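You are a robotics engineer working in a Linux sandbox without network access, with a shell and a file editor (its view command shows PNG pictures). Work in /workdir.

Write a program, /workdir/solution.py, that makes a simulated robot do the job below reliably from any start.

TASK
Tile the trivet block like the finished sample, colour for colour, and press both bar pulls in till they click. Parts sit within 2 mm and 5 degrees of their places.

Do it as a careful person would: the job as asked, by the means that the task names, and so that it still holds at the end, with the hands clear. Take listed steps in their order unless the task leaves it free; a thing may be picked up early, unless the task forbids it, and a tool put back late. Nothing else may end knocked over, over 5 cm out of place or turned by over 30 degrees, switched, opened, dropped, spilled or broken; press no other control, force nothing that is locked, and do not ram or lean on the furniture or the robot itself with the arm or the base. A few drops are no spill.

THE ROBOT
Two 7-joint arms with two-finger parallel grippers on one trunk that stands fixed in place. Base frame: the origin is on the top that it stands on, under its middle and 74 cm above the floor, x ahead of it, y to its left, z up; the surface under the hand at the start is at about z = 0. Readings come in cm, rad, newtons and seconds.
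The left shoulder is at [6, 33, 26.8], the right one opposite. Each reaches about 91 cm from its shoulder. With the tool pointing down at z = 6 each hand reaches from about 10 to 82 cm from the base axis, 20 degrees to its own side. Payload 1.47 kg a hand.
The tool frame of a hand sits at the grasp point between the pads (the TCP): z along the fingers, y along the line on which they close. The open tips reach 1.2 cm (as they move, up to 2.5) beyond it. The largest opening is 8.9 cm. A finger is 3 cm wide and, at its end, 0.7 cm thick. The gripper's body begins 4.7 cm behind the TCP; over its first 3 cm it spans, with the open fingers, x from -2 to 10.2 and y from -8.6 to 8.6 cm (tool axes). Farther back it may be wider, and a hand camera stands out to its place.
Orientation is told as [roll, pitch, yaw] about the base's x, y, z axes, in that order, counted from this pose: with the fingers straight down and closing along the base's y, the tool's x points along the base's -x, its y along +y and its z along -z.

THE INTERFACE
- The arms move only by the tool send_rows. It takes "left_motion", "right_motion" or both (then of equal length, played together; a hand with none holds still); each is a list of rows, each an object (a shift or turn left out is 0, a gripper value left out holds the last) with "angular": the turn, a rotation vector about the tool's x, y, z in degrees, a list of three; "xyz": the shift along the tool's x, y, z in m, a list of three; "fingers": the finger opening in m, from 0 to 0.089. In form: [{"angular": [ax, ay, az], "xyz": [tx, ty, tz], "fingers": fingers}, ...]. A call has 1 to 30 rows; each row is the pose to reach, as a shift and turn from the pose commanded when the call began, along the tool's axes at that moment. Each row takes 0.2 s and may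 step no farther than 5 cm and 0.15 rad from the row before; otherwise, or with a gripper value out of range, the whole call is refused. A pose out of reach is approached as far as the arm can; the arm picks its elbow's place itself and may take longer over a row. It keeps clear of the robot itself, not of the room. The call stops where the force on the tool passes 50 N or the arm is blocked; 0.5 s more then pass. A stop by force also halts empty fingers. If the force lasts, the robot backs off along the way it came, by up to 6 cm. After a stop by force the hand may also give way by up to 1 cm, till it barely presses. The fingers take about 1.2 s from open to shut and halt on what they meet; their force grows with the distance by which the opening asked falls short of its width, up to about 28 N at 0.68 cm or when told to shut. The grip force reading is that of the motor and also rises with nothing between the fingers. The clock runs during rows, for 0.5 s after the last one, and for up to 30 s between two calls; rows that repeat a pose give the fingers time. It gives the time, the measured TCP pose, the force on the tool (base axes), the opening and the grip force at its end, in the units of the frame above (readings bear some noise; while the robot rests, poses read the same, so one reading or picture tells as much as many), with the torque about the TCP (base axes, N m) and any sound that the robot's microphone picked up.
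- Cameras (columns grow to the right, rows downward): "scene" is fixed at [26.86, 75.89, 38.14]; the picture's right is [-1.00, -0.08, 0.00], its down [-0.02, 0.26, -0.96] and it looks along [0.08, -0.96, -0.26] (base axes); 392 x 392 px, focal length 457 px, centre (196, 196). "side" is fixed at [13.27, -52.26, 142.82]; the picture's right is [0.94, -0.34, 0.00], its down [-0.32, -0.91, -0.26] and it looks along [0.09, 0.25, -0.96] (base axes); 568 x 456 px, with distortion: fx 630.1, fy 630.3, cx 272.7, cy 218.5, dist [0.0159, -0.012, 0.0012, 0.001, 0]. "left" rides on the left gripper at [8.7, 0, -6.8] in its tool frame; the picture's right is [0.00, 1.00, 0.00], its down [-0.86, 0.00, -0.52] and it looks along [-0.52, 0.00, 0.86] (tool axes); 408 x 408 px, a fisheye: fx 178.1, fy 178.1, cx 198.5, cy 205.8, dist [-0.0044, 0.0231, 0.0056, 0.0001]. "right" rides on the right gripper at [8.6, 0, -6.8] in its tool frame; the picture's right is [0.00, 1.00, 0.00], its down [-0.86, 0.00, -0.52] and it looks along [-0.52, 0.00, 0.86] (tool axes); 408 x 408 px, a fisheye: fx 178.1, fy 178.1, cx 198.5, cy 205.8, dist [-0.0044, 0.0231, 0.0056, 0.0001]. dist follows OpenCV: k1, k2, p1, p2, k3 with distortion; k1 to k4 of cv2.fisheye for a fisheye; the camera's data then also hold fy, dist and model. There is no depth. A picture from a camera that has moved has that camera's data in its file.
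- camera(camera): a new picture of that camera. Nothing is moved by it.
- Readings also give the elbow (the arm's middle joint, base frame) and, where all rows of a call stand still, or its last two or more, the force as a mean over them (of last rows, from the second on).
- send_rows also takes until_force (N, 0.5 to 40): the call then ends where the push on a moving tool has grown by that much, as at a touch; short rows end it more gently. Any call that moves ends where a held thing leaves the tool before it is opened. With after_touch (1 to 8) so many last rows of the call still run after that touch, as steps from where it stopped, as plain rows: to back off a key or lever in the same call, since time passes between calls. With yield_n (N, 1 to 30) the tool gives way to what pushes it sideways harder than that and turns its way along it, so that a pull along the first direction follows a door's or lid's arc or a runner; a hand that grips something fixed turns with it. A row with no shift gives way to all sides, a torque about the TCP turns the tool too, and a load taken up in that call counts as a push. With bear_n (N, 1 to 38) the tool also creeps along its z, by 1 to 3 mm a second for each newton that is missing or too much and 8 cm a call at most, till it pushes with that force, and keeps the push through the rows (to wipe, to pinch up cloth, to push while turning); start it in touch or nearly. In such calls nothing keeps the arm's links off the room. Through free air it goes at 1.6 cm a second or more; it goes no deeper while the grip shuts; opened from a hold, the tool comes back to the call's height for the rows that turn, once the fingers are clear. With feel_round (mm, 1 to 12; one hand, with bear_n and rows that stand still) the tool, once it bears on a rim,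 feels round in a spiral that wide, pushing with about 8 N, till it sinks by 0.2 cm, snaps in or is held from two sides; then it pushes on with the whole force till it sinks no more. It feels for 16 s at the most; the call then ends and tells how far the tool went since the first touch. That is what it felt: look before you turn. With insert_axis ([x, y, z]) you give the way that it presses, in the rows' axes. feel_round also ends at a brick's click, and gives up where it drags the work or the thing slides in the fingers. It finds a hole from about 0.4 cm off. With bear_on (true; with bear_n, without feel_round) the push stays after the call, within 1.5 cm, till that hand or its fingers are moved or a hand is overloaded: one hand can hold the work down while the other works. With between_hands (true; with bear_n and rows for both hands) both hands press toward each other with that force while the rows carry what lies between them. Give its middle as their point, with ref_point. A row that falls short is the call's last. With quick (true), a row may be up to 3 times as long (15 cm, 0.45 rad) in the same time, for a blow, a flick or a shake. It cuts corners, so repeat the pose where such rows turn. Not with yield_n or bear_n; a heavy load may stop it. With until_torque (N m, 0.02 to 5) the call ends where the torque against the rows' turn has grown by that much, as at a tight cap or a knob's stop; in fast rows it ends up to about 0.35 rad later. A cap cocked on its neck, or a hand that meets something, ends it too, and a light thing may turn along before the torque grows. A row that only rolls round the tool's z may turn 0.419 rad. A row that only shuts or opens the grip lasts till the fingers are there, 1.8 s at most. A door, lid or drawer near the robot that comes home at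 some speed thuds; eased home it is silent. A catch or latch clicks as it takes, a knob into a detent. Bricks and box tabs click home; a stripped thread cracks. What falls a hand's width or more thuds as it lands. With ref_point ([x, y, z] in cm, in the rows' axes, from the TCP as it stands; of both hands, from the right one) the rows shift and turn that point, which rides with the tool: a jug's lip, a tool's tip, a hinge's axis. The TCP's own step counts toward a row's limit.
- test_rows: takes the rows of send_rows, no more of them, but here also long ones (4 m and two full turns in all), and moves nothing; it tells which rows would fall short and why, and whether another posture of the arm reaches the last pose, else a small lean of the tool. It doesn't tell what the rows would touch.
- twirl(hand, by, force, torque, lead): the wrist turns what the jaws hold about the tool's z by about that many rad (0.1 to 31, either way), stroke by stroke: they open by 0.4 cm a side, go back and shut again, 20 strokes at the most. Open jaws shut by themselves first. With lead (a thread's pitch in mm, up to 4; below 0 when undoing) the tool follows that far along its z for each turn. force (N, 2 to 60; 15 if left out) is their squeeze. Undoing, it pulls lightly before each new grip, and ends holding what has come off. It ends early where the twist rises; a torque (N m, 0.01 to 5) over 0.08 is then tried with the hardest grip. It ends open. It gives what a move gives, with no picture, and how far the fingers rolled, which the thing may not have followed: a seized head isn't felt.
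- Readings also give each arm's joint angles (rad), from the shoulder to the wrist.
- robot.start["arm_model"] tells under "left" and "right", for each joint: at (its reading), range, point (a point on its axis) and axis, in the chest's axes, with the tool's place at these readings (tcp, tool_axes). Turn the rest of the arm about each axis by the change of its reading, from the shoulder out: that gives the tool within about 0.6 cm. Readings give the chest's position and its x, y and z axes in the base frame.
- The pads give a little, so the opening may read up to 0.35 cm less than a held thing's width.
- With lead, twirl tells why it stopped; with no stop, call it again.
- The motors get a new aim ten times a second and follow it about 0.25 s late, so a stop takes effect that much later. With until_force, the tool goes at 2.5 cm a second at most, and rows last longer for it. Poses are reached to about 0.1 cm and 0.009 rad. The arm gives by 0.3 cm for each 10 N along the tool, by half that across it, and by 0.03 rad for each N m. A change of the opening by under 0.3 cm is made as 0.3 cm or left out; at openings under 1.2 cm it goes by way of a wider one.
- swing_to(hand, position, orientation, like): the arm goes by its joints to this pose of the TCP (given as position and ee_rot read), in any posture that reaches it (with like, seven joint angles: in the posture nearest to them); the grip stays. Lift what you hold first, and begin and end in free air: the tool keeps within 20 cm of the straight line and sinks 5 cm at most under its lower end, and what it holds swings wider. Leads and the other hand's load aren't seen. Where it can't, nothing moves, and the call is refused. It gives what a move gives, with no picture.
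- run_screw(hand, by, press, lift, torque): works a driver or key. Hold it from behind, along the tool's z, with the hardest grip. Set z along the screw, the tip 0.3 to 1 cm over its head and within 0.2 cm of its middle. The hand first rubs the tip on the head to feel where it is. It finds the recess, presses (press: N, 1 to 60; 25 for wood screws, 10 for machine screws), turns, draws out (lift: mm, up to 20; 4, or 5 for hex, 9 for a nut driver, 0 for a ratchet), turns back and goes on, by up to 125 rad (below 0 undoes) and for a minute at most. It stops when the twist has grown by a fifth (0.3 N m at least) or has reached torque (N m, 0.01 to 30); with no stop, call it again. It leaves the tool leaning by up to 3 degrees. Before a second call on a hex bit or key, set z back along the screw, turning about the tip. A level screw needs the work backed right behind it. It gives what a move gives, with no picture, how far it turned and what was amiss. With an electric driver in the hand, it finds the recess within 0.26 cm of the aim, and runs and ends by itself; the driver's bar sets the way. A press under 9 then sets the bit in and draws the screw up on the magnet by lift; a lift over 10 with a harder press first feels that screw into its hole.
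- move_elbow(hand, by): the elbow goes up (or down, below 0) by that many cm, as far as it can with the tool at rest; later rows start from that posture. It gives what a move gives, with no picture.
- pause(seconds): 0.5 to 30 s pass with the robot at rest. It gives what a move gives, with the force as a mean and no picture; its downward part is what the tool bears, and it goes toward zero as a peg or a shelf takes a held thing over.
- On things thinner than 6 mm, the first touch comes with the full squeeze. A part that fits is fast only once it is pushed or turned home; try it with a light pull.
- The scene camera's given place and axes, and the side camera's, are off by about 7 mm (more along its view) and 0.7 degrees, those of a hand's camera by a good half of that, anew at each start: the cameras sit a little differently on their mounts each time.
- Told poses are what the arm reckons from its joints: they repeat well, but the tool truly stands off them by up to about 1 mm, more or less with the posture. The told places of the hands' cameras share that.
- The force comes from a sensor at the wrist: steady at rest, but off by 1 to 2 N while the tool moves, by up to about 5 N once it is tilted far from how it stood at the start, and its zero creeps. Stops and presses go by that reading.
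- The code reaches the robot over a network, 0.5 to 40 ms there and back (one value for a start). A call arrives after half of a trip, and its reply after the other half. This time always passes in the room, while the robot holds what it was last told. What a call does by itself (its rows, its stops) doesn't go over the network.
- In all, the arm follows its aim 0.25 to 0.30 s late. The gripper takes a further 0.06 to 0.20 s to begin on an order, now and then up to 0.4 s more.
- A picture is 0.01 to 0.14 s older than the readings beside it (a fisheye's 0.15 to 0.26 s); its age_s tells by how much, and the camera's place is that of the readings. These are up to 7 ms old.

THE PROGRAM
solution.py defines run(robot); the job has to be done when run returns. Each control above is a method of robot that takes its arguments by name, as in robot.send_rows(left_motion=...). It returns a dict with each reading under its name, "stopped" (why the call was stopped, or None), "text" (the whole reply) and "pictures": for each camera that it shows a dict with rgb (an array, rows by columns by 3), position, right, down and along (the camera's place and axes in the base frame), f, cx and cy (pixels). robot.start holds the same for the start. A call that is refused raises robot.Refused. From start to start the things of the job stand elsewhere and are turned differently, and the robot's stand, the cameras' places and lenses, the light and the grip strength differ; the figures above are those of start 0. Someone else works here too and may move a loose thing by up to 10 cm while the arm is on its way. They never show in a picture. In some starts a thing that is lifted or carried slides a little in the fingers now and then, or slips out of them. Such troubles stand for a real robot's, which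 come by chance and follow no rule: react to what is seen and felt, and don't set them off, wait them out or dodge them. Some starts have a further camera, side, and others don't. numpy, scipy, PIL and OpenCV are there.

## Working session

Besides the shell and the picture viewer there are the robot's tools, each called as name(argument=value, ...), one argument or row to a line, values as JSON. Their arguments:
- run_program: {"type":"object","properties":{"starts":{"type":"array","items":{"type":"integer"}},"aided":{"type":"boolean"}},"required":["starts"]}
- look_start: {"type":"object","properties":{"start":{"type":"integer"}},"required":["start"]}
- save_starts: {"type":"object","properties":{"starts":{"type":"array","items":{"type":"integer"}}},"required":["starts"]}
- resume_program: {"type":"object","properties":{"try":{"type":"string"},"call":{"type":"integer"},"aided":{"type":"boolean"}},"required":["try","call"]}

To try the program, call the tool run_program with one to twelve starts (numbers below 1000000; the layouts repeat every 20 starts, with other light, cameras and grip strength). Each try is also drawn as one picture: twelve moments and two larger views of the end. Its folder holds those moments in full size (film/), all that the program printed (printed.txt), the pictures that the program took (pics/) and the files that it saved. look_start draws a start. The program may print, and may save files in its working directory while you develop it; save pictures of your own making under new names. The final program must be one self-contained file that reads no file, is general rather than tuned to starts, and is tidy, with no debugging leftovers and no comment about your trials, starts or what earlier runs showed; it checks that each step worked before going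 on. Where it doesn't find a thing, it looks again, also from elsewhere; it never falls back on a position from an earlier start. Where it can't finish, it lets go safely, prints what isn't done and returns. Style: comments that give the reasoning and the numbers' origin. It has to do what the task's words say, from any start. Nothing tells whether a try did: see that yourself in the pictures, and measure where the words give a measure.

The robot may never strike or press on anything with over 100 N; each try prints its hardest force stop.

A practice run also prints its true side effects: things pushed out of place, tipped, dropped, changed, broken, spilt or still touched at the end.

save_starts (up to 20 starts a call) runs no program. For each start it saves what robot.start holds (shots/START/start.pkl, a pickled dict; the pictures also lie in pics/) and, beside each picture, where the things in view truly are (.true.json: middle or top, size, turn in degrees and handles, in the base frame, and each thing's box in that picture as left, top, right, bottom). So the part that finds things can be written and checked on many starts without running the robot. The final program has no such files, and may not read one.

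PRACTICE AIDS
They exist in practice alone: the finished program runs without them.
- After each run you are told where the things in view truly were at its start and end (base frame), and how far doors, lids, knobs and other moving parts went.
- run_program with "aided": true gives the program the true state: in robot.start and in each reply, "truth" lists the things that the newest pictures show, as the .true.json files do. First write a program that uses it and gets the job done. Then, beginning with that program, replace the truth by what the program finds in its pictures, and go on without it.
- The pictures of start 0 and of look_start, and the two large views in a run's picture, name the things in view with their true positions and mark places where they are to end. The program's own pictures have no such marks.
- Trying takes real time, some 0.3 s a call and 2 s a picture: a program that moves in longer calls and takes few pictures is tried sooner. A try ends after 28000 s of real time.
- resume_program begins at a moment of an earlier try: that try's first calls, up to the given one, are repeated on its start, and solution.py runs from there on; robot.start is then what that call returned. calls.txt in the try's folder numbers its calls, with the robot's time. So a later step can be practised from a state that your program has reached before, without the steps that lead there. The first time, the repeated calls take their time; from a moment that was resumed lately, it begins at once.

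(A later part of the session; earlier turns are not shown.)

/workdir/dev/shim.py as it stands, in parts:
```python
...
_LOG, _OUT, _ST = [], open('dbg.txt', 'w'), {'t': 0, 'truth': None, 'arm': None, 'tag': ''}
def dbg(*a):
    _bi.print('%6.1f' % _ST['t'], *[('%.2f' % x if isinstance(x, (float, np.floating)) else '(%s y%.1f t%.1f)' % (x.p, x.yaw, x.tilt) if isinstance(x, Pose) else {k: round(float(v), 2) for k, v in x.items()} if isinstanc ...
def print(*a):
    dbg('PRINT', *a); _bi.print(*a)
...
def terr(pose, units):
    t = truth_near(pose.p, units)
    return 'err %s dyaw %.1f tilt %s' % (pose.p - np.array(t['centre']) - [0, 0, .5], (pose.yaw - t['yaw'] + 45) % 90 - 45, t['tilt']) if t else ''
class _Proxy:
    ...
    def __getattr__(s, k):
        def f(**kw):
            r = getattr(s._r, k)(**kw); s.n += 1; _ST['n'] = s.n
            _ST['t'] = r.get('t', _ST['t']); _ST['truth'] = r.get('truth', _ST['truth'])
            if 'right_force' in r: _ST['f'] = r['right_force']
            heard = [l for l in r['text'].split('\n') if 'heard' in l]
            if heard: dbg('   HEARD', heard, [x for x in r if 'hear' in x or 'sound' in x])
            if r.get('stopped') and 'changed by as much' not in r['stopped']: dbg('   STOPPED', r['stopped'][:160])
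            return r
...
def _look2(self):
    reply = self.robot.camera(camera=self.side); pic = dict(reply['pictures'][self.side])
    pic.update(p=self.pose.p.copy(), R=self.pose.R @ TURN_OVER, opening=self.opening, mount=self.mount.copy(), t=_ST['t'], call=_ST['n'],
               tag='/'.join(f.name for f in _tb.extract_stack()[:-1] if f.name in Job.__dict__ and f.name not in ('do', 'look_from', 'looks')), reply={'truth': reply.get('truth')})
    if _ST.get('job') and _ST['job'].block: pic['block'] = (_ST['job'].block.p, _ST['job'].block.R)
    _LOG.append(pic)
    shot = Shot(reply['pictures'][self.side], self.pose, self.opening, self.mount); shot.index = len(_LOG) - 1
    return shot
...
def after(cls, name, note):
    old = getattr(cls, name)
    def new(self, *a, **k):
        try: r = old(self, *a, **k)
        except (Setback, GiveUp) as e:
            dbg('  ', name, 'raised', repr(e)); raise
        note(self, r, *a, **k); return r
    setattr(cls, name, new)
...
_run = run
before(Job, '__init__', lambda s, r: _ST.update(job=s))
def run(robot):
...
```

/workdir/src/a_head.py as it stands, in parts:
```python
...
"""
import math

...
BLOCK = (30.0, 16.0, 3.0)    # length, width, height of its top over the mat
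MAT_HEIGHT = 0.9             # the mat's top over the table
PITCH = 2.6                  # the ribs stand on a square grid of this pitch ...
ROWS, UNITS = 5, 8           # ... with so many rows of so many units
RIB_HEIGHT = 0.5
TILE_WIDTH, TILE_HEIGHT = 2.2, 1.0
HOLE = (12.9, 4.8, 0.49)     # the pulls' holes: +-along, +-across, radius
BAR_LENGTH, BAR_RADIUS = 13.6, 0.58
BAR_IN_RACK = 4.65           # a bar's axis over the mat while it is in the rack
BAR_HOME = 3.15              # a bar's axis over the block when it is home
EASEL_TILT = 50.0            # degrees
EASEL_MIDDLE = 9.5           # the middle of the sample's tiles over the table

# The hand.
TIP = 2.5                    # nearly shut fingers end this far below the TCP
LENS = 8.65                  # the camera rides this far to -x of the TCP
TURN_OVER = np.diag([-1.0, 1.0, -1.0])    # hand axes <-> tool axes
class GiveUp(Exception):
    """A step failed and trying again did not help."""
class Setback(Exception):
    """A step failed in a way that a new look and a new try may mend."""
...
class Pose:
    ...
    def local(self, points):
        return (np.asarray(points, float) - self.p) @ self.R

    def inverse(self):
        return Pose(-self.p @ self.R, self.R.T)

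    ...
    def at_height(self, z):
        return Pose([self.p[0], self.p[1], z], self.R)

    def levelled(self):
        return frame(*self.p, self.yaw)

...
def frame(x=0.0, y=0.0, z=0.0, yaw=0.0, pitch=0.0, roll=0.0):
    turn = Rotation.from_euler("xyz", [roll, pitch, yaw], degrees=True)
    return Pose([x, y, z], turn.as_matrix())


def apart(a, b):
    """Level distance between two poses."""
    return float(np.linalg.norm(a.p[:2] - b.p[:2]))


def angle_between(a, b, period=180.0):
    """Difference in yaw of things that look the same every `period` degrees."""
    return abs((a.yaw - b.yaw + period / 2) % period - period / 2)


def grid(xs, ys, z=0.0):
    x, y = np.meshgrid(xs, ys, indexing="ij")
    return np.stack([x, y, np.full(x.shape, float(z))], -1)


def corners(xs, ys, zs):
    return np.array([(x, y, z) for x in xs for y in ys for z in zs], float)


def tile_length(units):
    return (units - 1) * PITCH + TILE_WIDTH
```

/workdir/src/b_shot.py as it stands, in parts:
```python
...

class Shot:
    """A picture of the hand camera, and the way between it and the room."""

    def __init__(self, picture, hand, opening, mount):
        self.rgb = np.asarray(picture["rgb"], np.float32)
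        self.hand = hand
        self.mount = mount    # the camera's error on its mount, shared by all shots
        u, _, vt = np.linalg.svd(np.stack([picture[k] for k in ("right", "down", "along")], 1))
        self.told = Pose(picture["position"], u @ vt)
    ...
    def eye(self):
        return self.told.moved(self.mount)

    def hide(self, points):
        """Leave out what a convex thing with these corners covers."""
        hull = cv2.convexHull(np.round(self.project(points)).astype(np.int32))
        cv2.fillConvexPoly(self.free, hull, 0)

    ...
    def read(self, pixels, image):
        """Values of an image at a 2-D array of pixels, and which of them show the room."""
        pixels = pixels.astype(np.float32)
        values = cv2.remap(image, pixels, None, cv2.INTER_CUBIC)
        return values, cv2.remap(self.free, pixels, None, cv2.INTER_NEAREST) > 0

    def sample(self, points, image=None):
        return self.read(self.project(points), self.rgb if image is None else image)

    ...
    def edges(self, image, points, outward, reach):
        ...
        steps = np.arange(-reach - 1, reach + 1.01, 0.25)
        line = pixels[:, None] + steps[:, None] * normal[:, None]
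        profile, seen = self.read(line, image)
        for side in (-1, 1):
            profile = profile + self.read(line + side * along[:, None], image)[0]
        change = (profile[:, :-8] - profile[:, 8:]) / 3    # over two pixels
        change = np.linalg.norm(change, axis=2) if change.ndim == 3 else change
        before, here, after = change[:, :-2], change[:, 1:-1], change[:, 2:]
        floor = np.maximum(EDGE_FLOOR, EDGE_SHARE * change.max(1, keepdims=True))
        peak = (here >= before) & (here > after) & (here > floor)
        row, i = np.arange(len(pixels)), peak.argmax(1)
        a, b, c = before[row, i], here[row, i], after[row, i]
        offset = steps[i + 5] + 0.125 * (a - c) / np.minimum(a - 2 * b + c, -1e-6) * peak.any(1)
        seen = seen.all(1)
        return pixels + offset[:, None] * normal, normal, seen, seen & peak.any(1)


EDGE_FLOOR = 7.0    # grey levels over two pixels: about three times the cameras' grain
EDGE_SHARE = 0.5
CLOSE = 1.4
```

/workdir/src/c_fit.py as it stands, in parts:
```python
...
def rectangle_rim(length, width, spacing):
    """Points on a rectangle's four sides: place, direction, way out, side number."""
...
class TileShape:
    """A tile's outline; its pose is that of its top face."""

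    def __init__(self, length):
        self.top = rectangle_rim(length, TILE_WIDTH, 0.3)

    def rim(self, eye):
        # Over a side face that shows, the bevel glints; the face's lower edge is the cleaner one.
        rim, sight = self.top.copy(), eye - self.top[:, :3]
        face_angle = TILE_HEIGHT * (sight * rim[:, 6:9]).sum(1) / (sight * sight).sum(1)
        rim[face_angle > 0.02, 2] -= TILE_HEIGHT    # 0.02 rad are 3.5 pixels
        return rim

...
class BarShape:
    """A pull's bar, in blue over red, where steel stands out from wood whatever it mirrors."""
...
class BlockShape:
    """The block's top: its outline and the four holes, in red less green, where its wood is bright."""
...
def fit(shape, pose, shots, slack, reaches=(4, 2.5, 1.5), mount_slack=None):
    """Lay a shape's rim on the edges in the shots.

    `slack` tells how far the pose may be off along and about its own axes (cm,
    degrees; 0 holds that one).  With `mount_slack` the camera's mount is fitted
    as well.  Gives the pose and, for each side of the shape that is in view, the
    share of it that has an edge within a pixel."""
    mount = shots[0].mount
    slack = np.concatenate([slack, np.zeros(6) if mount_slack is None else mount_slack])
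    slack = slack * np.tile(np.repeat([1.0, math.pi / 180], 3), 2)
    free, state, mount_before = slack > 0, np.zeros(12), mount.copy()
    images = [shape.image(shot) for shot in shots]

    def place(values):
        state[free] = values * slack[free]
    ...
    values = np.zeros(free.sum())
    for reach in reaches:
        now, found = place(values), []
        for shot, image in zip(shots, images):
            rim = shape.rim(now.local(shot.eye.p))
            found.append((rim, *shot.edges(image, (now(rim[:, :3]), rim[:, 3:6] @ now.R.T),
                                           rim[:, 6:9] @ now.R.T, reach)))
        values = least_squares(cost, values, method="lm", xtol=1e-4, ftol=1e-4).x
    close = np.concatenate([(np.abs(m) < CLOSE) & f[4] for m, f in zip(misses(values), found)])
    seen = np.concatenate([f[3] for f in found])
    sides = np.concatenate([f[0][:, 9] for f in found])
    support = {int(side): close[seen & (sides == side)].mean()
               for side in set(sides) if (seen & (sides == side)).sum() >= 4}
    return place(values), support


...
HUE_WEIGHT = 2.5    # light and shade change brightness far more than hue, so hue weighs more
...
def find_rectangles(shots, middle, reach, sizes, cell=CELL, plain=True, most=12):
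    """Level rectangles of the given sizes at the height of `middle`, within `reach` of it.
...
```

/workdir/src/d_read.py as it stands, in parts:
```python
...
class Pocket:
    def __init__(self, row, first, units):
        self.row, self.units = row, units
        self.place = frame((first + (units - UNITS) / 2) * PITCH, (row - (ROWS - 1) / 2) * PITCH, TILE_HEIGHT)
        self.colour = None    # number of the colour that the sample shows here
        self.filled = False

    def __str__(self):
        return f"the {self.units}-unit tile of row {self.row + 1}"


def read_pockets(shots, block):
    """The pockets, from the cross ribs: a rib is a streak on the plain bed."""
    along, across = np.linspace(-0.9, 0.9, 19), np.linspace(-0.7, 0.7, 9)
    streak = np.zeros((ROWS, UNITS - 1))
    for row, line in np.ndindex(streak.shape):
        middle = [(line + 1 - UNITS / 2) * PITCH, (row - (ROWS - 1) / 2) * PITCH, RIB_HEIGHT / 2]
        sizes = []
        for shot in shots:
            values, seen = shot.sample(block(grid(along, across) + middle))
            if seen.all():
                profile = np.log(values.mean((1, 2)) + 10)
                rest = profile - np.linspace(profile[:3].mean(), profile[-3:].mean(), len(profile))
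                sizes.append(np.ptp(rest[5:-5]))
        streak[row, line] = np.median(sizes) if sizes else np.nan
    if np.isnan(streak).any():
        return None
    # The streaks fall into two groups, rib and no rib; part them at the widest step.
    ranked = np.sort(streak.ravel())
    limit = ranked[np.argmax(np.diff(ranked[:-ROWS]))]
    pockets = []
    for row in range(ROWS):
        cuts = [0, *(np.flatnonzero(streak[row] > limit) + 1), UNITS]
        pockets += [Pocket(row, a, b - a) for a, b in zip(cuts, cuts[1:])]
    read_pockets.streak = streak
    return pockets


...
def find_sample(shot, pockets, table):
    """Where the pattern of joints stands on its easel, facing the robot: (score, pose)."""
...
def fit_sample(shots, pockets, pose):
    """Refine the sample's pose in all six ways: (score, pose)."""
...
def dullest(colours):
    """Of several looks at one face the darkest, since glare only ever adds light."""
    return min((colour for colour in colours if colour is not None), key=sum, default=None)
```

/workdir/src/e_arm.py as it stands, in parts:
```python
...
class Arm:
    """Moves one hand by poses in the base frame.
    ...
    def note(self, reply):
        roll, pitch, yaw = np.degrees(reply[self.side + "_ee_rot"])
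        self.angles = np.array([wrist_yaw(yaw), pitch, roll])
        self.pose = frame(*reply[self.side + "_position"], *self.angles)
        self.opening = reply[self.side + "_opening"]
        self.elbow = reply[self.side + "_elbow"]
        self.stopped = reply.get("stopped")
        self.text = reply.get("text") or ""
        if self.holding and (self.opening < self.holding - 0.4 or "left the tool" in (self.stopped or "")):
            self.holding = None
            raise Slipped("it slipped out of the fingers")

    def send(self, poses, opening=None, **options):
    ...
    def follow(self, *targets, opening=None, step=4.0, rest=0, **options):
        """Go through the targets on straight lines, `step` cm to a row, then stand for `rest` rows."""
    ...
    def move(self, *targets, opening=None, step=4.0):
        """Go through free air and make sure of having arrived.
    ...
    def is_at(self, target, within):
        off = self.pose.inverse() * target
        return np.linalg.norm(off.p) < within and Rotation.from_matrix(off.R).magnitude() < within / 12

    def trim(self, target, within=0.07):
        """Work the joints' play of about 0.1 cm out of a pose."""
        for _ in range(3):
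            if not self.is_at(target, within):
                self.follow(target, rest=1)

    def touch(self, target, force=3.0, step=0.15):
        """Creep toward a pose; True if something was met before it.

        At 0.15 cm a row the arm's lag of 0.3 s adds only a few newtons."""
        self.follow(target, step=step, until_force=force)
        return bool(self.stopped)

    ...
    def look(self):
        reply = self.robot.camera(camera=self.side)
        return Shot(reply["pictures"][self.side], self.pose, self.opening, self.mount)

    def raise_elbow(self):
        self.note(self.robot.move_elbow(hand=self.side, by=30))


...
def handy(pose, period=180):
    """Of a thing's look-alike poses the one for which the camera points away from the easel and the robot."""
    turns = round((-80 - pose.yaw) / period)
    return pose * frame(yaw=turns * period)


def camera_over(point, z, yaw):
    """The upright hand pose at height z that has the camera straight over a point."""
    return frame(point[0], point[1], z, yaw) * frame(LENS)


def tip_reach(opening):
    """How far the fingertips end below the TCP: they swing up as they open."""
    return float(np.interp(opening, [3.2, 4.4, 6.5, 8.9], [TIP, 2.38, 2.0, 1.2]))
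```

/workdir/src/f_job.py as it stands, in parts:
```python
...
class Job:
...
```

View /workdir/v/a.png

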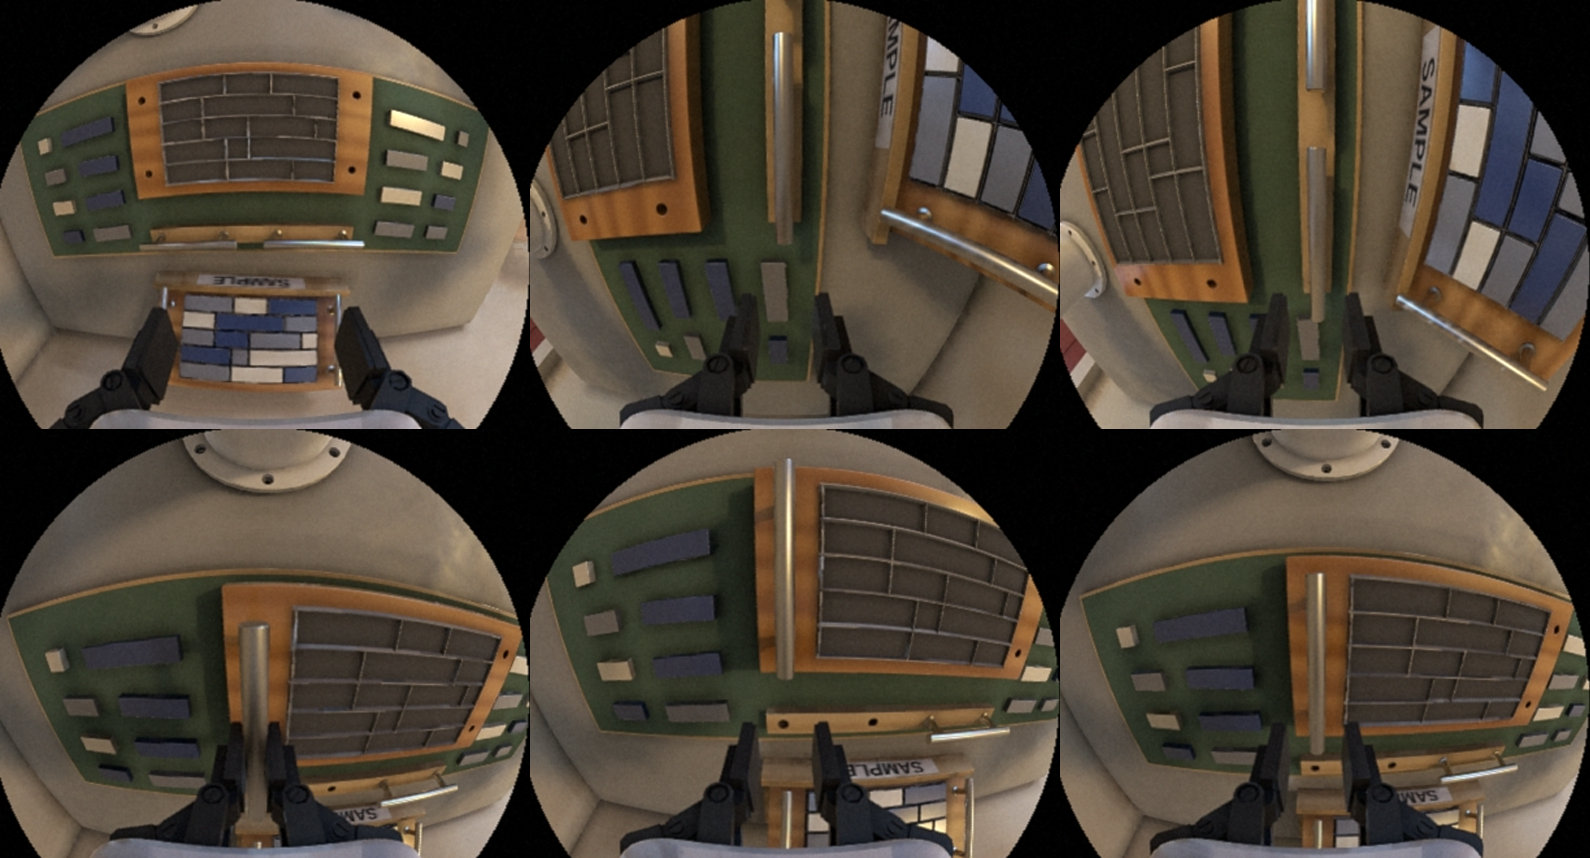

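```bash
cd /workdir && cp -r src /tmp/src_before && python3 - <<'E'
import re
def sub(p,a,b):
    s=open(p).read(); assert a in s,(p,a); open(p,'w').write(s.replace(a,b))
sub('src/a_head.py','''BAR_IN_RACK = 4.65           # a bar's axis over the mat while it is in the rack
BAR_HOME = 3.15              # a bar's axis over the block when it is home
''','''BAR_HOME = 3.15              # a bar's axis over the block when it is home
RACK = (30.2, 2.4, 1.5)      # length, width, height of its top over the mat
BAR_IN_RACK = (8.5, 4.65)    # a racked bar's middle: +-along the rack, over the mat
''')
sub('src/a_head.py','''LENS = 8.65  ''','''FINGER = (3.0, 0.7)          # a fingertip's width and thickness
LENS = 8.65  ''')
s=open('src/b_shot.py').read()
s=s[:s.index('\n\nEDGE_FLOOR = 7.0')]
s=s.replace('''class Shot:''','''EDGE_FLOOR = 7.0    # grey levels over two pixels: about three times the cameras' grain


class Shot:''').replace('EDGE_SHARE','0.5')
open('src/b_shot.py','w').write(s)
sub('src/c_fit.py','np.abs(m) < CLOSE','np.abs(m) < 1.4')
sub('src/c_fit.py','share of it that has an edge within a pixel.','share of it that has an edge within 1.4 pixels (a bevel\'s width).')
sub('src/c_fit.py','''    def __init__(self, length):
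        self.top = rectangle_rim(length, TILE_WIDTH, 0.3)
''','''    def __init__(self, length, width=TILE_WIDTH, height=TILE_HEIGHT):
        self.top, self.height = rectangle_rim(length, width, 0.3), height
''')
sub('src/c_fit.py','face_angle = TILE_HEIGHT *','face_angle = self.height *')
sub('src/c_fit.py','2] -= TILE_HEIGHT ','2] -= self.height ')
sub('src/d_read.py','    read_pockets.streak = streak\n','')
sub('src/d_read.py','''        self.colour = None    # number of the colour that the sample shows here
''','''        self.colour = None    # what the sample shows here
        self.tile = None      # the tile that is meant for it
''')
sub('src/d_read.py','''        self.row, self.units = row, units''','''        self.row, self.first, self.units = row, first, units''')
sub('src/d_read.py','''f"the {self.units}-unit tile of row {self.row + 1}"''','''f"the tile of row {self.row + 1}, units {self.first + 1} to {self.first + self.units}"''')
sub('src/e_arm.py','''        self.text = reply.get("text") or ""
''','''        self.heard = str(reply.get("heard") or "")
''')
E
rm src/f_job.py
cat > src/f_bench.py <<'E'


# ---------------------------------------------------------------- the bench

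WIDE = 8.8     # fingers out of the camera's way
CARRY = 5.7    # TCP over the block: a held tile clears laid tiles and racked pulls
LOOKOUTS = [(38, -20), (38, 0), (38, -40), (50, -20), (28, -20)]    # spread over the right arm's reach
SAME_GLAZE = 0.5    # colour_distance: two different glazes are 0.6 or more apart


class Tile:
    def __init__(self, units, pose, colour):
        self.units, self.length = units, tile_length(units)
        self.pose = pose    # of its top face, where it was last seen or left
        self.colour = colour
        self.shape = TileShape(self.length)
        self.period = 90 if units == 1 else 180

    def footprint(self):
        return self.pose, self.length, TILE_WIDTH


def colour_distance(a, b):
    difference = a - b
    return math.hypot(difference.mean(), HUE_WEIGHT * np.linalg.norm(difference - difference.mean()))


def area(pose, length, width):
    return pose(grid(np.linspace(-0.5, 0.5, 13) * length, np.linspace(-0.5, 0.5, 5) * width))


def clearance(points, footprints):
    """The least level distance from the points to the rectangles; below 0 inside one."""
    least = np.inf
    for pose, length, width in footprints:
        outside = np.abs(pose.levelled().local(points)[..., :2]) - [length / 2, width / 2]
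        distance = np.linalg.norm(np.maximum(outside, 0), axis=-1) + np.minimum(outside.max(-1), 0)
        least = min(least, distance.min())
    return least


def well_seen(support, sides=4, least=0.45, mean=0.75):
    shares = list(support.values())
    return len(shares) >= sides and min(shares) >= least and np.mean(shares) >= mean


class Bench:
    """What is known of the things on the table, and how the arm gets about among them."""

    def __init__(self, robot):
        self.arm = Arm(robot, "right")
        self.block = self.rack = None
        self.pockets = []
        self.spare_places = []    # places on the mat that tiles have stood on
        self.pulls_home = set()   # ends of the block, -1 and 1

    def height(self, over_block):
        return self.block.p[2] + over_block

    @property
    def mat(self):
        return self.height(-BLOCK[2])

    def obstacles(self, but):
        """Top faces of all that stands on the mat, save one tile."""
        ribs = (self.block * frame(z=RIB_HEIGHT), UNITS * PITCH + 0.2, ROWS * PITCH + 0.2)
        bars = (self.rack.at_height(self.mat + BAR_IN_RACK[1] + BAR_RADIUS), *RACK[:2])
        tiles = [pocket.tile.footprint() for pocket in self.pockets if pocket.tile is not but]
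        return [(self.block, *BLOCK[:2]), ribs, bars, *tiles]

    def room(self, points, but, flare=0.0):
        """Free room round points of one height, for a thing that widens upward by `flare` cm for each cm."""
        z = points[..., 2].min()
        return min([9.0] + [clearance(points, [top]) - flare * (top[0].p[2] - z)
                            for top in self.obstacles(but) if top[0].p[2] > z])

    # ---- getting about

    def go(self, target, opening=None, step=4.0, via=()):
        """Up, across and down.  If the arm's posture falls short, mend that and go again."""
        arm = self.arm
        for mended in (False, True):
            level = max(target.p[2], self.height(CARRY) if self.block else 0)
            route = [arm.pose.at_height(level)] if arm.pose.p[2] < level - 0.5 else []
            route += [pose.at_height(level) for pose in via]
            route += [target.at_height(level)] if target.p[2] < level - 0.5 else []
            try:
                return arm.move(*route, target, opening=opening, step=step)
            except Setback as setback:
                if mended or isinstance(setback, Slipped):
                    raise
                self.mend_posture()

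    def mend_posture(self):
        """Near the shoulder the elbow swings out and stays there, which cuts the reach to the left.

        It can be raised again where the arm is half stretched."""
        arm = self.arm
        level = max(arm.pose.p[2], 14.0)
        arm.follow(arm.pose.at_height(level), frame(32, -12, level, -90))
        arm.raise_elbow()

    def look_from(self, pose, opening=WIDE):
        self.go(pose, opening)
        return self.arm.look()

    def looks(self, views):
        """Shots from those of the hand poses that the arm reaches."""
        shots = []
        for pose in views:
            try:
                shots.append(self.look_from(pose))
            except Setback:
                continue
        return shots

    def over_block(self, x, y, z, turn=0.0):
        """The hand pose with the camera over a point of the block's frame and the TCP z over the block."""
        return camera_over(self.block([x, y, 0]), self.height(z), self.block.yaw + turn)

    def feel_height(self, pose, slack):
        """How far over a pose the shut fingertips meet something; infinite if not within `slack`."""
        hand = pose * frame(z=TIP)
        self.arm.move(hand * frame(z=slack), opening=0.0)
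        touched = self.arm.touch(hand * frame(z=-slack), force=4.0)
        return self.arm.pose.p[2] - hand.p[2] if touched else -math.inf

    # ---- the block and the rack

    def find_block(self, height):
        """The block's rough pose, from high up."""
        for x, y in LOOKOUTS:
            for shot in self.looks([frame(x, y, 25)]):
                for _, _, pose in find_rectangles([shot], np.array([x - 5, y, height]), 36, [BLOCK[:2]], 0.3, False, 3):
                    pose, support = fit(BlockShape(), pose, [shot], (1, 1, 1, 2, 2, 3), (5, 3, 2))
                    if well_seen(support, 5, 0.5, 0.5):
                        return handy(pose.levelled().at_height(height))
        raise Setback("the block was not found")

    def calibrate(self):
        """Fit the camera's mount and the block's pose together, and read the pockets.

        Turning the hand turns the mount's error with it, which tells the two
        apart.  Height is the one thing that this leaves open, so it is felt."""
        self.arm.mount[:] = 0
        self.block = self.find_block(MAT_HEIGHT + BLOCK[2])
        shots = self.looks([self.over_block(*view) for view in (
            (0, 4, 11, 90), (0, -3, 9, 90), (0, 4, 9, -90), (-8, 0, 13), (-5, 3, 8), (5, -2, 9))])
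        if len(shots) < 4:
            raise Setback("the block is out of the arm's reach")
        slack, mount_slack = (1, 1, 0, 0, 0, 3), (0.4, 0.4, 0.4, 0.6, 0.6, 0.6)
        self.block, _ = fit(BlockShape(), self.block, shots, slack, (10, 6, 3), mount_slack)
        margin = self.block * frame(-HOLE[0])    # bare wood between two holes
        self.go(margin.at_height(self.height(CARRY)), 0.0)
        rise = self.feel_height(margin, 1.2)
        if not abs(rise) < 0.45:    # the ribs would read 0.5
            raise Setback("the block's top was not felt where it was seen")
        self.block, support = fit(BlockShape(), frame(z=rise) * self.block, shots, slack, (4, 2, 2), mount_slack)
        if not well_seen(support, 5, 0.7, 0.7):
            raise Setback("the pictures of the block do not agree")
        self.pockets = read_pockets(shots, self.block)
        if not self.pockets or max(pocket.units for pocket in self.pockets) > 4:
            raise Setback("the block's ribs could not be read")

    def check_block(self, shot):
        """The block's pose as a close shot has it; a setback if it is no longer where it was."""
        seen, support = fit(BlockShape(), self.block, [shot], (0.2, 0.2, 0, 0, 0, 0.5), (4, 2))
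        shift = seen(self.block.local(shot.hand.p)) - shot.hand.p
        if not well_seen(support, 1, 0.0, 0.6) or np.linalg.norm(shift) > 0.3:
            return None
        # A close look also holds this posture's error of about 0.1 cm, but is itself no better: take the mean.
        return frame(*(seen.p + self.block.p) / 2, (seen.yaw + self.block.yaw) / 2)

    def find_block_again(self):
        """Measure the block anew; what is laid in it goes with it."""
        before = self.block
        for searched in (False, True):
            shots = self.looks([self.over_block(*view) for view in ((-8, 0, 13), (3, 0, 11))])
            if shots:
                pose, support = fit(BlockShape(), self.block, shots, (1, 1, 0, 0, 0, 3), (8, 4, 2))
                if well_seen(support, 5, 0.5, 0.5):
                    break
            if searched:
                raise GiveUp("the block was lost")
            self.block = self.find_block(before.p[2])
        self.block = pose * frame(yaw=180 if angle_between(pose, before, 360) > 90 else 0)
        for pocket in self.pockets:
            if pocket.filled:
                pocket.tile.pose = self.block * pocket.place

    def find_rack(self):
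        """The rack's rough pose: the one long, narrow strip of wood beside the block."""
        middle = self.block.at_height(self.mat + RACK[2]).p
        for x, y in ((0, 2), (0, 8), (-12, 4), (12, 4)):
            for shot in self.looks([self.over_block(x, y, 21, 90)]):
                for score, _, pose in find_rectangles([shot], middle, 38, [RACK[:2]], 0.2, False, 20):
                    beside = clearance(area(pose, *RACK[:2]), [(self.block, *BLOCK[:2])]) > 1
                    if beside and score > 0.3 and wood_share(shot, pose) > 0.3:
                        self.rack = handy(pose)
                        return
        raise Setback("the rack with the pulls was not found")

    # ---- the sample and the loose tiles

    def read_sample(self, shift):
        """The colour over each pocket, from three sides, since the glaze glares."""
        for x, y in LOOKOUTS:
            for shot in self.looks([frame(x + 5, y + shift, 25, pitch=-25)]):
                score, pose = find_sample(shot, self.pockets, self.mat - MAT_HEIGHT)
                if score < 0.25:    # a plain face scores 0, the sample about 0.5
                    continue
                shots = self.looks([frame(*(pose.p + [-10, side + shift, 14]), pitch=-33) for side in (-10, 0, 10)])
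                score, pose = fit_sample(shots or [shot], self.pockets, pose)
                for pocket in self.pockets:
                    face = pose * pocket.place.at_height(0)
                    pocket.colour = dullest(s.colour(face, tile_length(pocket.units)) for s in shots + [shot])
                if score > 0.35 and all(pocket.colour is not None for pocket in self.pockets):
                    return
        raise Setback("the sample was not found")

    def take_stock(self, shift):
        """Find the loose tiles, first off the block's ends and then farther round, and give each pocket one."""
        lengths = sorted({pocket.units for pocket in self.pockets})
        sizes = [(tile_length(units), TILE_WIDTH) for units in lengths]
        shots, hits = [], []
        for places in ([(22, 3), (33, 8), (-22, 8), (-33, 3)], [(-42, 6), (-28, -4), (0, 14), (28, 15), (42, 6)]):
            for shot in self.looks([self.over_block(x + shift, y, 13) for x, y in places]):
                shots.append(shot)
                below = shot.eye.at_height(self.mat + TILE_HEIGHT).p
                for score, k, pose in find_rectangles([shot], below, 17, sizes):
                    if score > 0.15 and clearance(area(pose, *sizes[k]), [(self.block, *BLOCK[:2])]) > -0.3:
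                        pose, support = fit(TileShape(sizes[k][0]), pose, [shot], (0.3, 0.3, 0, 0, 0, 4), (2.5, 1.5))
                        if well_seen(support, 4, 0.0, 0.6):
                            hits.append((score + np.mean(list(support.values())), lengths[k], pose))
            tiles = []
            for _, units, pose in sorted(hits, key=lambda hit: -hit[0]):
                length = tile_length(units)
                if clearance(area(pose, length, TILE_WIDTH), [tile.footprint() for tile in tiles]) > -0.4:
                    colour = dullest(shot.colour(pose, length) for shot in shots if apart(shot.eye, pose) < 20)
                    if colour is not None:
                        tiles.append(Tile(units, pose, colour))
            if self.match(tiles):
                self.spare_places = [pocket.tile.pose for pocket in self.pockets]
                return
        raise Setback("the loose tiles do not match the sample")

    def match(self, tiles):
        """Pair pockets and tiles by length and colour.  The easel stands in other light: one tint is allowed."""
        if len(tiles) < len(self.pockets):
            return False
        tint = np.zeros(3)
        for _ in range(3):
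            cost = np.array([[colour_distance(pocket.colour + tint, tile.colour) if tile.units == pocket.units else 9.0
                              for tile in tiles] for pocket in self.pockets])
            rows, columns = linear_sum_assignment(cost ** 2)
            tint = np.median([tiles[c].colour - self.pockets[r].colour for r, c in zip(rows, columns)], 0)
        for r, c in zip(rows, columns):
            self.pockets[r].tile = tiles[c]
        return cost[rows, columns].max() < SAME_GLAZE

    def doubtful_pockets(self):
        """The pockets that do not show their tile's colour."""
        shots = self.looks([self.over_block(*view) for view in ((-6, 0, 11), (0, 5, 11), (5, -2, 11))])
        doubtful = []
        for pocket in self.pockets:
            colour = dullest(shot.colour(self.block * pocket.place, pocket.tile.length) for shot in shots)
            if colour is None or colour_distance(colour, pocket.tile.colour) > SAME_GLAZE:
                doubtful.append(pocket)
        return doubtful


def wood_share(shot, rack):
    """How much of the rack's top looks like wood: twice as red as blue."""
    values, seen = shot.sample(area(rack, RACK[0] - 1, RACK[1] - 0.8))
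    return np.mean(seen & (values[..., 0] > 1.8 * values[..., 2]))
E
cat > src/g_tiles.py <<'E'


# ---------------------------------------------------------------- laying the tiles

GRIP_DEPTH = 0.45    # fingertips under a tile's top: they stay just over the ribs
FLARE = 0.35         # a finger's back widens upward by so many cm for each cm


class Tiler:
    """Takes each tile to its pocket."""

    def __init__(self, bench):
        self.bench, self.arm = bench, bench.arm
        self.held = None    # the tile's pose in the hand

    def lay(self, pocket):
        """Each round brings the tile a step nearer; after a setback the next one begins with a search."""
        tile, known = pocket.tile, True
        for _ in range(10):
            try:
                if self.arm.holding:
                    self.set_aside(tile)
                if not (known and self.sight(tile)):
                    self.search(tile)
                known = True
                if apart(tile.pose, self.bench.block * pocket.place) < 1.2 and self.seat(pocket):
                    return
                grip = self.plan_grip(tile)
                if grip is None:
                    self.shove_clear(tile)
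                elif self.pick(tile, *grip):
                    self.place(tile, pocket)
                    if self.seat(pocket):
                        return
                    raise Setback("it does not sit in its pocket")
            except Setback as setback:
                print(f"{pocket}: {setback}")
                known = False
                if isinstance(setback, Slipped):
                    tile.pose = self.arm.pose
        raise GiveUp(f"{pocket} could not be laid")

    # ---- finding a tile

    def sight(self, tile):
        """Look straight down on a tile, where no side face blurs its outline.  False if it is not there."""
        pose = handy(tile.pose.levelled(), tile.period)
        level = max(self.bench.height(CARRY), pose.p[2] + 7)
        shot = self.bench.look_from(camera_over(pose.p, level, pose.yaw), 3.8)
        seen, support = fit(tile.shape, pose, [shot], (0.3, 0.3, 0, 0, 0, 3), (5, 2.5, 1.5))
        if well_seen(support):
            tile.pose = seen
        return well_seen(support)

    def search(self, tile):
        """Look for a tile round its last place, then all over the mat."""
        bench = self.bench
        x, y, _ = bench.block.local(tile.pose.p)
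        whole_mat = [(along, across) for along in range(-36, 37, 12) for across in (-3, 11)]
        whole_mat.sort(key=lambda station: math.hypot(station[0] - x, station[1] - y))
        for x, y in [(x, y), *whole_mat]:
            shots = bench.looks([bench.over_block(x + dx, y + dy, 10) for dx, dy in ((-5, 0), (2, 4), (2, -4))])
            found = self.spot(tile, shots) if len(shots) > 1 else None
            if found:
                tile.pose = found
                return
        raise GiveUp("a tile was lost")

    def spot(self, tile, shots):
        return None

    # ---- taking it up

    def plan_grip(self, tile):
        """Where the fingers have room beside a tile: (hand pose, opening, width), or None.

        Best is the middle of its long sides; its ends and a narrower opening come second."""
        depth = GRIP_DEPTH if tile.pose.tilt < 1 else 0.8    # a leaning tile's height is less sure
        best = (math.inf, None)
        for turn, width, length in ((0, TILE_WIDTH, tile.length), (90, tile.length, TILE_WIDTH)):
            middle = handy(handy(tile.pose.levelled(), tile.period) * frame(yaw=turn))
            for play, along in product((1.6, 0.8), np.linspace(-0.5, 0.5, 11) * length):
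                opening = width + play
                tips = middle * frame(along, 0, -depth + along * middle.R[:, 0] @ slope(tile.pose))
                room = min(self.bench.room(area(tips * frame(0, side * (opening + FINGER[1]) / 2), *FINGER), tile, FLARE)
                           for side in (-1, 1))
                cost = 0.2 * abs(along) + turn / 90 - 0.5 * play - min(room, 0.5)
                if opening <= WIDE and room > 0.15 and cost < best[0]:
                    best = (cost, (tips * frame(z=tip_reach(width)), opening, width))
        return best[1]

    def pick(self, tile, hand, opening, width):
        """Grip a tile.  True if it is held level and by its long sides, so that it can be laid."""
        arm = self.arm
        leaning = tile.pose.tilt >= 1
        over = hand * frame(z=2.5 if leaning else 1.2)
        self.bench.go(over, opening)
        arm.trim(over, 0.12)
        arm.touch(hand, force=4.0, step=0.3)
        if not arm.is_at(hand, 0.6 if leaning else 0.3):
            raise Setback("the fingers did not get down beside it")
        held = arm.pose.inverse() * tile.pose
        if not arm.grip(width):
            arm.fingers(opening)
            raise Setback("the fingers did not shut on it")
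        by_ends = width > TILE_WIDTH
        self.held = frame(held.p[0], 0, held.p[2], 90 if by_ends else 0)    # the pads centre and square it
        return not (leaning or by_ends)

    def shove(self, start, end):
        """Push sideways with the shut fingertips, which go from one pose to the other."""
        arm = self.arm
        start, end = start * frame(z=TIP), end * frame(z=TIP)
        self.bench.go(start * frame(z=1.5), 0.0)
        if not arm.touch(start, force=4.0, step=0.3):
            arm.touch(end, force=6.0, step=0.3)
            arm.follow(arm.pose * frame(0.3 * np.sign(end.local(start.p)[0])))
        arm.move(arm.pose * frame(z=1.5))

    def shove_clear(self, tile):
        """Push a hemmed-in tile along its length, the way that has more room."""
        pose, push = handy(tile.pose.levelled()) * frame(z=-0.6), 3.0
        behind = (tile.length + FINGER[0]) / 2

        def room(way):
            fingers = area(pose * frame(-way * (behind + 0.5)), FINGER[0], 2 * FINGER[1])
            ahead = area(pose * frame(way * (tile.length + push) / 2), push, 1.0)
            return min(self.bench.room(fingers, tile, FLARE), self.bench.room(ahead, tile))

        way = max((-1, 1), key=room)
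        self.shove(pose * frame(-way * (behind + 0.5)), pose * frame(way * (push - behind)))
        tile.pose = frame(*(way * push * pose.R[:, 0])) * tile.pose

    # ---- putting it down

    def set_aside(self, tile):
        """Put the held tile on a free place of the mat, to be gripped afresh."""
        bench, arm = self.bench, self.arm

        def merit(place):
            room = bench.room(area(frame(z=-TILE_HEIGHT) * place, tile.length + 2, TILE_WIDTH), tile)
            return min(room, 3.0) - 0.01 * apart(place, arm.pose)

        place = max(bench.spare_places, key=merit)
        hand = handy(place * frame(yaw=-self.held.yaw)) * frame(*-self.held.p)
        over = hand.at_height(bench.height(CARRY + 2))    # a leaning tile hangs up to 2 cm lower
        bench.go(over, step=2.5)
        arm.touch(hand * frame(z=-0.5), step=0.3)
        tile.pose = place
        self.let_go()

    def measure_held(self, tile, shot):
        """Where the tile is in the fingers now, or None.  It can only slide along the pads."""
        best = (1.0, None)    # one end has to be seen in full, or both by half
        reach = tile.length / 2 + 1
        for slide in sorted(np.arange(-reach // 0.25, reach // 0.25 + 1) * 0.25, key=abs):
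            pose, support = fit(tile.shape, shot.hand * self.held * frame(slide), [shot],
                                (0.2, 0.05, 0.1, 0, 2, 0), (3, 1.5))
            score = support.get(0, 0) + support.get(1, 0) - 0.3 * min(abs(slide), 1.5)
            if score >= best[0]:
                best = (score, shot.hand.inverse() * pose)
            if slide == 0 and score > 1.5:
                break
        return best[1]

    def place(self, tile, pocket):
        """Carry a tile to its pocket, lower it by touch and let go."""
        bench, arm = self.bench, self.arm
        # It travels over a laid row or its own, so that it cannot fall into a slot too narrow for the fingers.
        lane = pocket.place.p[1] - (PITCH if pocket.row % 2 else 0)
        via = [bench.block * frame(x, lane) for x in (bench.block.local(arm.pose.p)[0], pocket.place.p[0])]
        hover = frame(z=TILE_HEIGHT + 0.45)    # its underside 0.45 cm over its neighbours
        bench.go(hover * bench.block * pocket.place * self.held.inverse(), step=2.5, via=via)
        shot = arm.look()
        seen = self.measure_held(tile, shot)
        if seen is None or seen.tilt > 5:
            raise Setback("it does not lie straight in the fingers")
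        half = tile.length / 2 + 0.2
        shot.hide((shot.hand * seen)(corners((-half, half), (-1.3, 1.3), (0, -1.1))))
        block = bench.check_block(shot)
        if block is None:
            bench.find_block_again()
            raise Setback("the block was not where it had been")
        # This look and the one before the grip are both good to 0.1 cm: take the mean, unless it has slid.
        slide = seen.p[0] - self.held.p[0]
        self.held = self.held * frame(slide if abs(slide) > 0.2 else slide / 2)
        hand = block * pocket.place * self.held.inverse()
        arm.trim(hover * hand)
        arm.touch(frame(z=-0.4) * hand)
        tile.pose = bench.block * pocket.place
        self.let_go()

    def let_go(self):
        arm = self.arm
        arm.fingers(min(arm.opening + 0.8, WIDE))
        arm.move(frame(z=1.5) * arm.pose)

    def seat(self, pocket):
        """Feel whether a tile is down in its pocket, and square it up if not."""
        bench = self.bench
        place = bench.block * pocket.place
        for squared in (False, True):
            if self.arm.pose.p[2] > bench.height(CARRY):
                bench.go(place.at_height(bench.height(CARRY)))
            # With one edge on a rib, it stands 0.25 cm proud even under the fingertips.
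            if abs(bench.feel_height(place, 1.2)) < 0.13:
                pocket.tile.pose, pocket.filled = place, True
                return True
            if not squared:
                self.square_up(place, pocket.tile.length)
        return False

    def square_up(self, place, length):
        """Sweep in from all four sides, just over the laid tiles: what stands proud slides off the ribs."""
        arm = self.arm
        skim = place * frame(z=0.1)
        arm.move(skim * frame(z=TIP + 1.5), opening=4.4)
        if not arm.touch(skim * frame(z=TIP), force=4.0, step=0.3):
            arm.fingers(TILE_WIDTH + 0.1)
            arm.fingers(TILE_WIDTH + 1.0)
        flush = (length + FINGER[0]) / 2 + 0.05
        for way in (-1, 1):
            self.shove(skim * frame(way * (flush + 1.3)), skim * frame(way * flush))


def slope(pose):
    """The rise of a pose's top face for each cm along the base's axes."""
    normal = pose.R[:, 2]
    return np.array([-normal[0], -normal[1], 0.0]) / normal[2]
E
cat > src/h_pulls.py <<'E'


# ---------------------------------------------------------------- fitting the pulls

BAR_IN_HAND = frame(z=-1.5)    # the bar lies 1 cm up the pads
PINS = 1.3                     # how far the pins go into their holes
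PULL_CARRY = 9.5               # TCP over the block: the pins clear the other pull


class PullFitter:
    """Takes each pull from the rack and presses it home in the block."""

    def __init__(self, bench):
        self.bench, self.arm = bench, bench.arm
        self.racked = [-1, 1]    # the ends of the rack that still hold a pull
        self.held = None         # the bar's pose in the hand

    def seat(self, end):
        return handy(self.bench.block * frame(end * HOLE[0], 0, BAR_HOME, 90))

    def fit(self, end):
        standing = False
        for _ in range(5):
            try:
                if not standing:
                    if not self.arm.holding:
                        self.pick()
                    self.insert(end)
                    standing = True
                self.press(end)
                self.bench.pulls_home.add(end)
                return
            except Slipped:
                raise GiveUp("a pull fell")
            except Setback as setback:
                print(f"a pull: {setback}")
        raise GiveUp("a pull could not be fitted")

    def sight(self, pose):
        """A bar within about 1 cm of a pose, seen from straight above; None if there is none."""
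        bench = self.bench
        shot = bench.look_from(camera_over(pose.p, bench.height(PULL_CARRY), pose.yaw), 3.0)
        best = (2.0, None)    # both sides and one end, each seen by two thirds; only ends over wood show
        for along, across in product((0, -0.5, 0.5, -1, 1), (0, -0.5, 0.5)):
            seen, support = fit(BarShape(), pose * frame(along, across), [shot], (0.4, 0.4, 0, 0, 0, 3), (5, 2.5, 1.5))
            score = support.get(2, 0) + support.get(3, 0) + max(support.get(0, 0), support.get(1, 0))
            if score > best[0] + 0.05:
                best = (score, seen)
        return best[1]

    def pick(self):
        bench, arm = self.bench, self.arm
        rack = bench.rack.at_height(bench.mat + BAR_IN_RACK[1])
        bar = self.sight(rack * frame(self.racked[0] * BAR_IN_RACK[0]))
        if bar is None:
            self.racked.reverse()
            bench.find_rack()
            raise Setback("it was not seen in the rack")
        hand = bar * BAR_IN_HAND.inverse()
        arm.move(hand.at_height(bench.height(PULL_CARRY)), hand * frame(z=2.5))
        arm.trim(hand * frame(z=2.5))
        arm.touch(hand, force=4.0, step=0.3)
        if not arm.is_at(hand, 0.3):
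            raise Setback("the fingers did not get down beside it")
        self.held = frame(arm.pose.local(bar.p)[0]) * BAR_IN_HAND
        if not arm.grip(2 * BAR_RADIUS):
            arm.fingers(3.0)
            raise Setback("the fingers did not shut on it")
        self.racked.pop(0)

    def insert(self, end):
        """Stand the held pull in its two holes and let go."""
        bench, arm = self.bench, self.arm
        hover = frame(z=PINS + 1.2)
        home = self.seat(end) * self.held.inverse()
        level = bench.height(PULL_CARRY)
        arm.move(arm.pose.at_height(level), home.at_height(level), hover * home, step=2.5)
        shot = arm.look()
        seen, support = fit(BarShape(), shot.hand * self.held, [shot], (0.3, 0.05, 0, 0, 0, 0), (5, 2.5, 1.5))
        if support.get(1, 0) > 0.5:    # the end under the camera
            self.held = frame(shot.hand.local(seen.p)[0]) * BAR_IN_HAND
        shot.hide(seen(corners((-7, 7), (-0.8, 0.8), (0.6, -BAR_HOME - PINS))))
        if bench.check_block(shot) is None:
            arm.move(arm.pose.at_height(level))
            bench.find_block_again()
            raise Setback("the block was not where it had been")
        home = self.seat(end) * self.held.inverse()
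        arm.trim(hover * home)
        arm.touch(home, force=4.0)
        # The holes forgive 0.1 cm, no more than the arm's own error; feeling round finds them from 0.4 cm.
        if arm.pose.p[2] > home.p[2] + PINS / 2:
            arm.send([arm.pose] * 8, bear_n=10, feel_round=4)
        if arm.pose.p[2] > home.p[2] + PINS / 2:
            raise Setback("its pins did not find the holes")
        arm.fingers(3.0)
        arm.move(arm.pose.at_height(level))

    def press(self, end):
        """Bear on the bar's middle, fingertips across it, harder and harder till it clicks."""
        bench, arm = self.bench, self.arm
        top = handy(self.seat(end) * frame(z=BAR_RADIUS, yaw=90))
        bench.go(top.at_height(bench.height(PULL_CARRY)), 0.0)
        if not abs(bench.feel_height(top, 1.6)) < 1.5:
            raise Setback("it does not stand in its holes")
        for force in (14, 20, 26, 32, 38):    # push fits take 5 to 35 N
            arm.send([arm.pose] * 8, bear_n=force)
            if arm.heard:
                break
        clicked = bool(arm.heard)
        # Before the click the bar stands 0.17 cm high, after it 0.05 cm.
        proud = bench.feel_height(top, 1.0)
        arm.move(arm.pose.at_height(bench.height(PULL_CARRY)))
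        if not abs(proud) < (0.25 if clicked else 0.1):
            raise Setback("it did not click home")
E
cat > src/i_run.py <<'E'


# ---------------------------------------------------------------- the job

def persist(step, *variants):
    """Try a step once with each list of arguments, till it works."""
    for arguments in variants:
        try:
            return step(*arguments)
        except Setback as setback:
            print(setback)
            reason = setback
    raise GiveUp(reason)


def survey(bench):
    def read_colours(shift):
        bench.read_sample(shift)
        bench.take_stock(shift)

    persist(bench.calibrate, (), (), ())
    persist(bench.find_rack, (), ())
    persist(read_colours, (0,), (4,), (-4,))    # from other places the glare falls elsewhere


def lay_tiles(bench):
    # Every other row first: with no neighbours in the fingers' way, those tiles go down all the way in hand.
    tiler = Tiler(bench)
    for pocket in sorted(bench.pockets, key=lambda pocket: (pocket.row % 2, pocket.row)):
        tiler.lay(pocket)
    for pocket in bench.doubtful_pockets():
        pocket.filled = False
        tiler.lay(pocket)


def run(robot):
    bench = Bench(robot)
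    left = Arm(robot, "left")
    left.follow(frame(30, 42, max(left.pose.p[2], 30)))    # out of the way, ahead of its own shoulder
    survey(bench)
    lay_tiles(bench)
    fitter = PullFitter(bench)
    for end in (-1, 1):
        fitter.fit(end)
    bench.arm.follow(bench.arm.pose.at_height(28))
E
sed -i 's/^import math$/import math\nfrom itertools import product/' src/a_head.py
python3 - <<'E'
p='/workdir/dev/shim.py'; s=open(p).read()
s=s.replace("f.name in Job.__dict__ and f.name not in ('do', 'look_from', 'looks')","f.name in {**Bench.__dict__, **Tiler.__dict__, **PullFitter.__dict__} and f.name not in ('look_from', 'looks')")
s=s.replace("before(Job, '__init__'","before(Bench, '__init__'")
s=s.replace("[x for x in r if 'hear' in x or 'sound' in x]","repr(r.get('heard'))")
s=s.replace("pic['block'] = (_ST['job'].block.p, _ST['job'].block.R)","""pic['block'] = (_ST['job'].block.p, _ST['job'].block.R)
    if _ST.get('tile'):
        b = _ST['job']; pic['rack'] = (b.rack.p, b.rack.R); pic['tiles'] = [(p.units, p.tile.pose.p, p.tile.pose.R, p.tile.colour, p.filled, p.tile is _ST['tile'], p.row, p.first) for p in b.pockets]""")
s=s.replace("            if heard: dbg","            if kw.get('feel_round'): dbg('   FEEL', [l for l in r['text'].split('\\n') if 'left_' not in l and 'right_' not in l and 'chest' not in l])\n            if heard: dbg")
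open(p,'w').write(s)
E
cat > dev/notes.py <<'E'
after(Bench, 'calibrate', lambda s, r: dbg('block', s.block, s.arm.mount * [1, 1, 1, 57, 57, 57], [int(p.units) for p in s.pockets], [(t['centre'], t['yaw']) for t in _ST['truth'] or [] if 'block' in t['name']]))
after(Bench, 'find_rack', lambda s, r: dbg('rack', s.block.inverse() * s.rack))
def _mc(s):
    if any(p.tile is None for p in s.pockets): return None
    tint = np.median([p.tile.colour - p.colour for p in s.pockets], 0)
    return np.array([colour_distance(p.colour + tint, p.tile.colour) for p in s.pockets])
after(Bench, 'match', lambda s, r, tiles: dbg('match', r, len(tiles), _mc(s)))
before(Tiler, 'lay', lambda s, p: (_ST.update(tile=p.tile), dbg('---', str(p), np.exp(p.colour).round(), np.exp(p.tile.colour).round(), p.tile.pose, 'call', _ST['n'])))
after(Tiler, 'sight', lambda s, r, t: dbg('   sight', r, len(_LOG) - 1, t.pose, terr(t.pose, t.units)))
after(Tiler, 'search', lambda s, r, t: dbg('   SEARCH', len(_LOG) - 1, s.bench.block.inverse() * t.pose, terr(t.pose, t.units)))
after(Tiler, 'plan_grip', lambda s, r, t: r is None and dbg('   NO GRIP'))
after(Tiler, 'pick', lambda s, r, t, *g: dbg('   pick', r, s.held, g[1], s.arm.opening, terr(s.arm.pose * s.held, t.units)))
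after(Tiler, 'measure_held', lambda s, r, t, sh: dbg('   held', sh.index, r, terr(sh.hand * r, t.units) if r else '', 'prior', terr(sh.hand * s.held, t.units)))
after(Bench, 'check_block', lambda s, r, sh: dbg('   blockcheck', r and 2 * (r(s.block.local(sh.hand.p)) - sh.hand.p)[:2], r and 2 * (r.yaw - s.block.yaw)))
after(Bench, 'feel_height', lambda s, r, *a: dbg('   feel', r))
after(Bench, 'doubtful_pockets', lambda s, r: dbg('doubtful', [str(p) for p in r]))
before(Tiler, 'let_go', lambda s: dbg('   let_go', s.arm.pose, 'over block', s.arm.pose.p[2] - s.bench.block.p[2], _ST['f']))
before(Tiler, 'set_aside', lambda s, t: dbg('   SET ASIDE'))
before(Tiler, 'square_up', lambda s, *a: dbg('   SQUARE UP'))
before(Bench, 'mend_posture', lambda s: dbg('   MEND', s.arm.pose, s.arm.elbow))
before(PullFitter, 'fit', lambda s, e: dbg('--- pull', e, 'call', _ST['n']))
after(PullFitter, 'sight', lambda s, r, p: dbg('   bar', len(_LOG) - 1, r and s.bench.block.inverse() * r, 'guess', s.bench.block.inverse() * p))
after(PullFitter, 'pick', lambda s, r: dbg('   bar held', s.held, s.arm.opening))
after(PullFitter, 'insert', lambda s, r, e: dbg('   inserted', s.held))
_send = Arm.send
def _send2(self, poses, opening=None, **o):
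    _send(self, poses, opening, **o)
    if 'bear_n' in o: dbg('   bear', o, self.pose, _ST['f'])
    elif 'until_force' in o and self.holding and self.holding < 2: dbg('   bar touch', self.pose, self.pose.p[2] - _ST['job'].block.p[2] - BAR_HOME - 1.5)
Arm.send = _send2
E
./mk.sh && python3 -c "import solution" && rm -f dbg.txt
```

```text
(no output)
```

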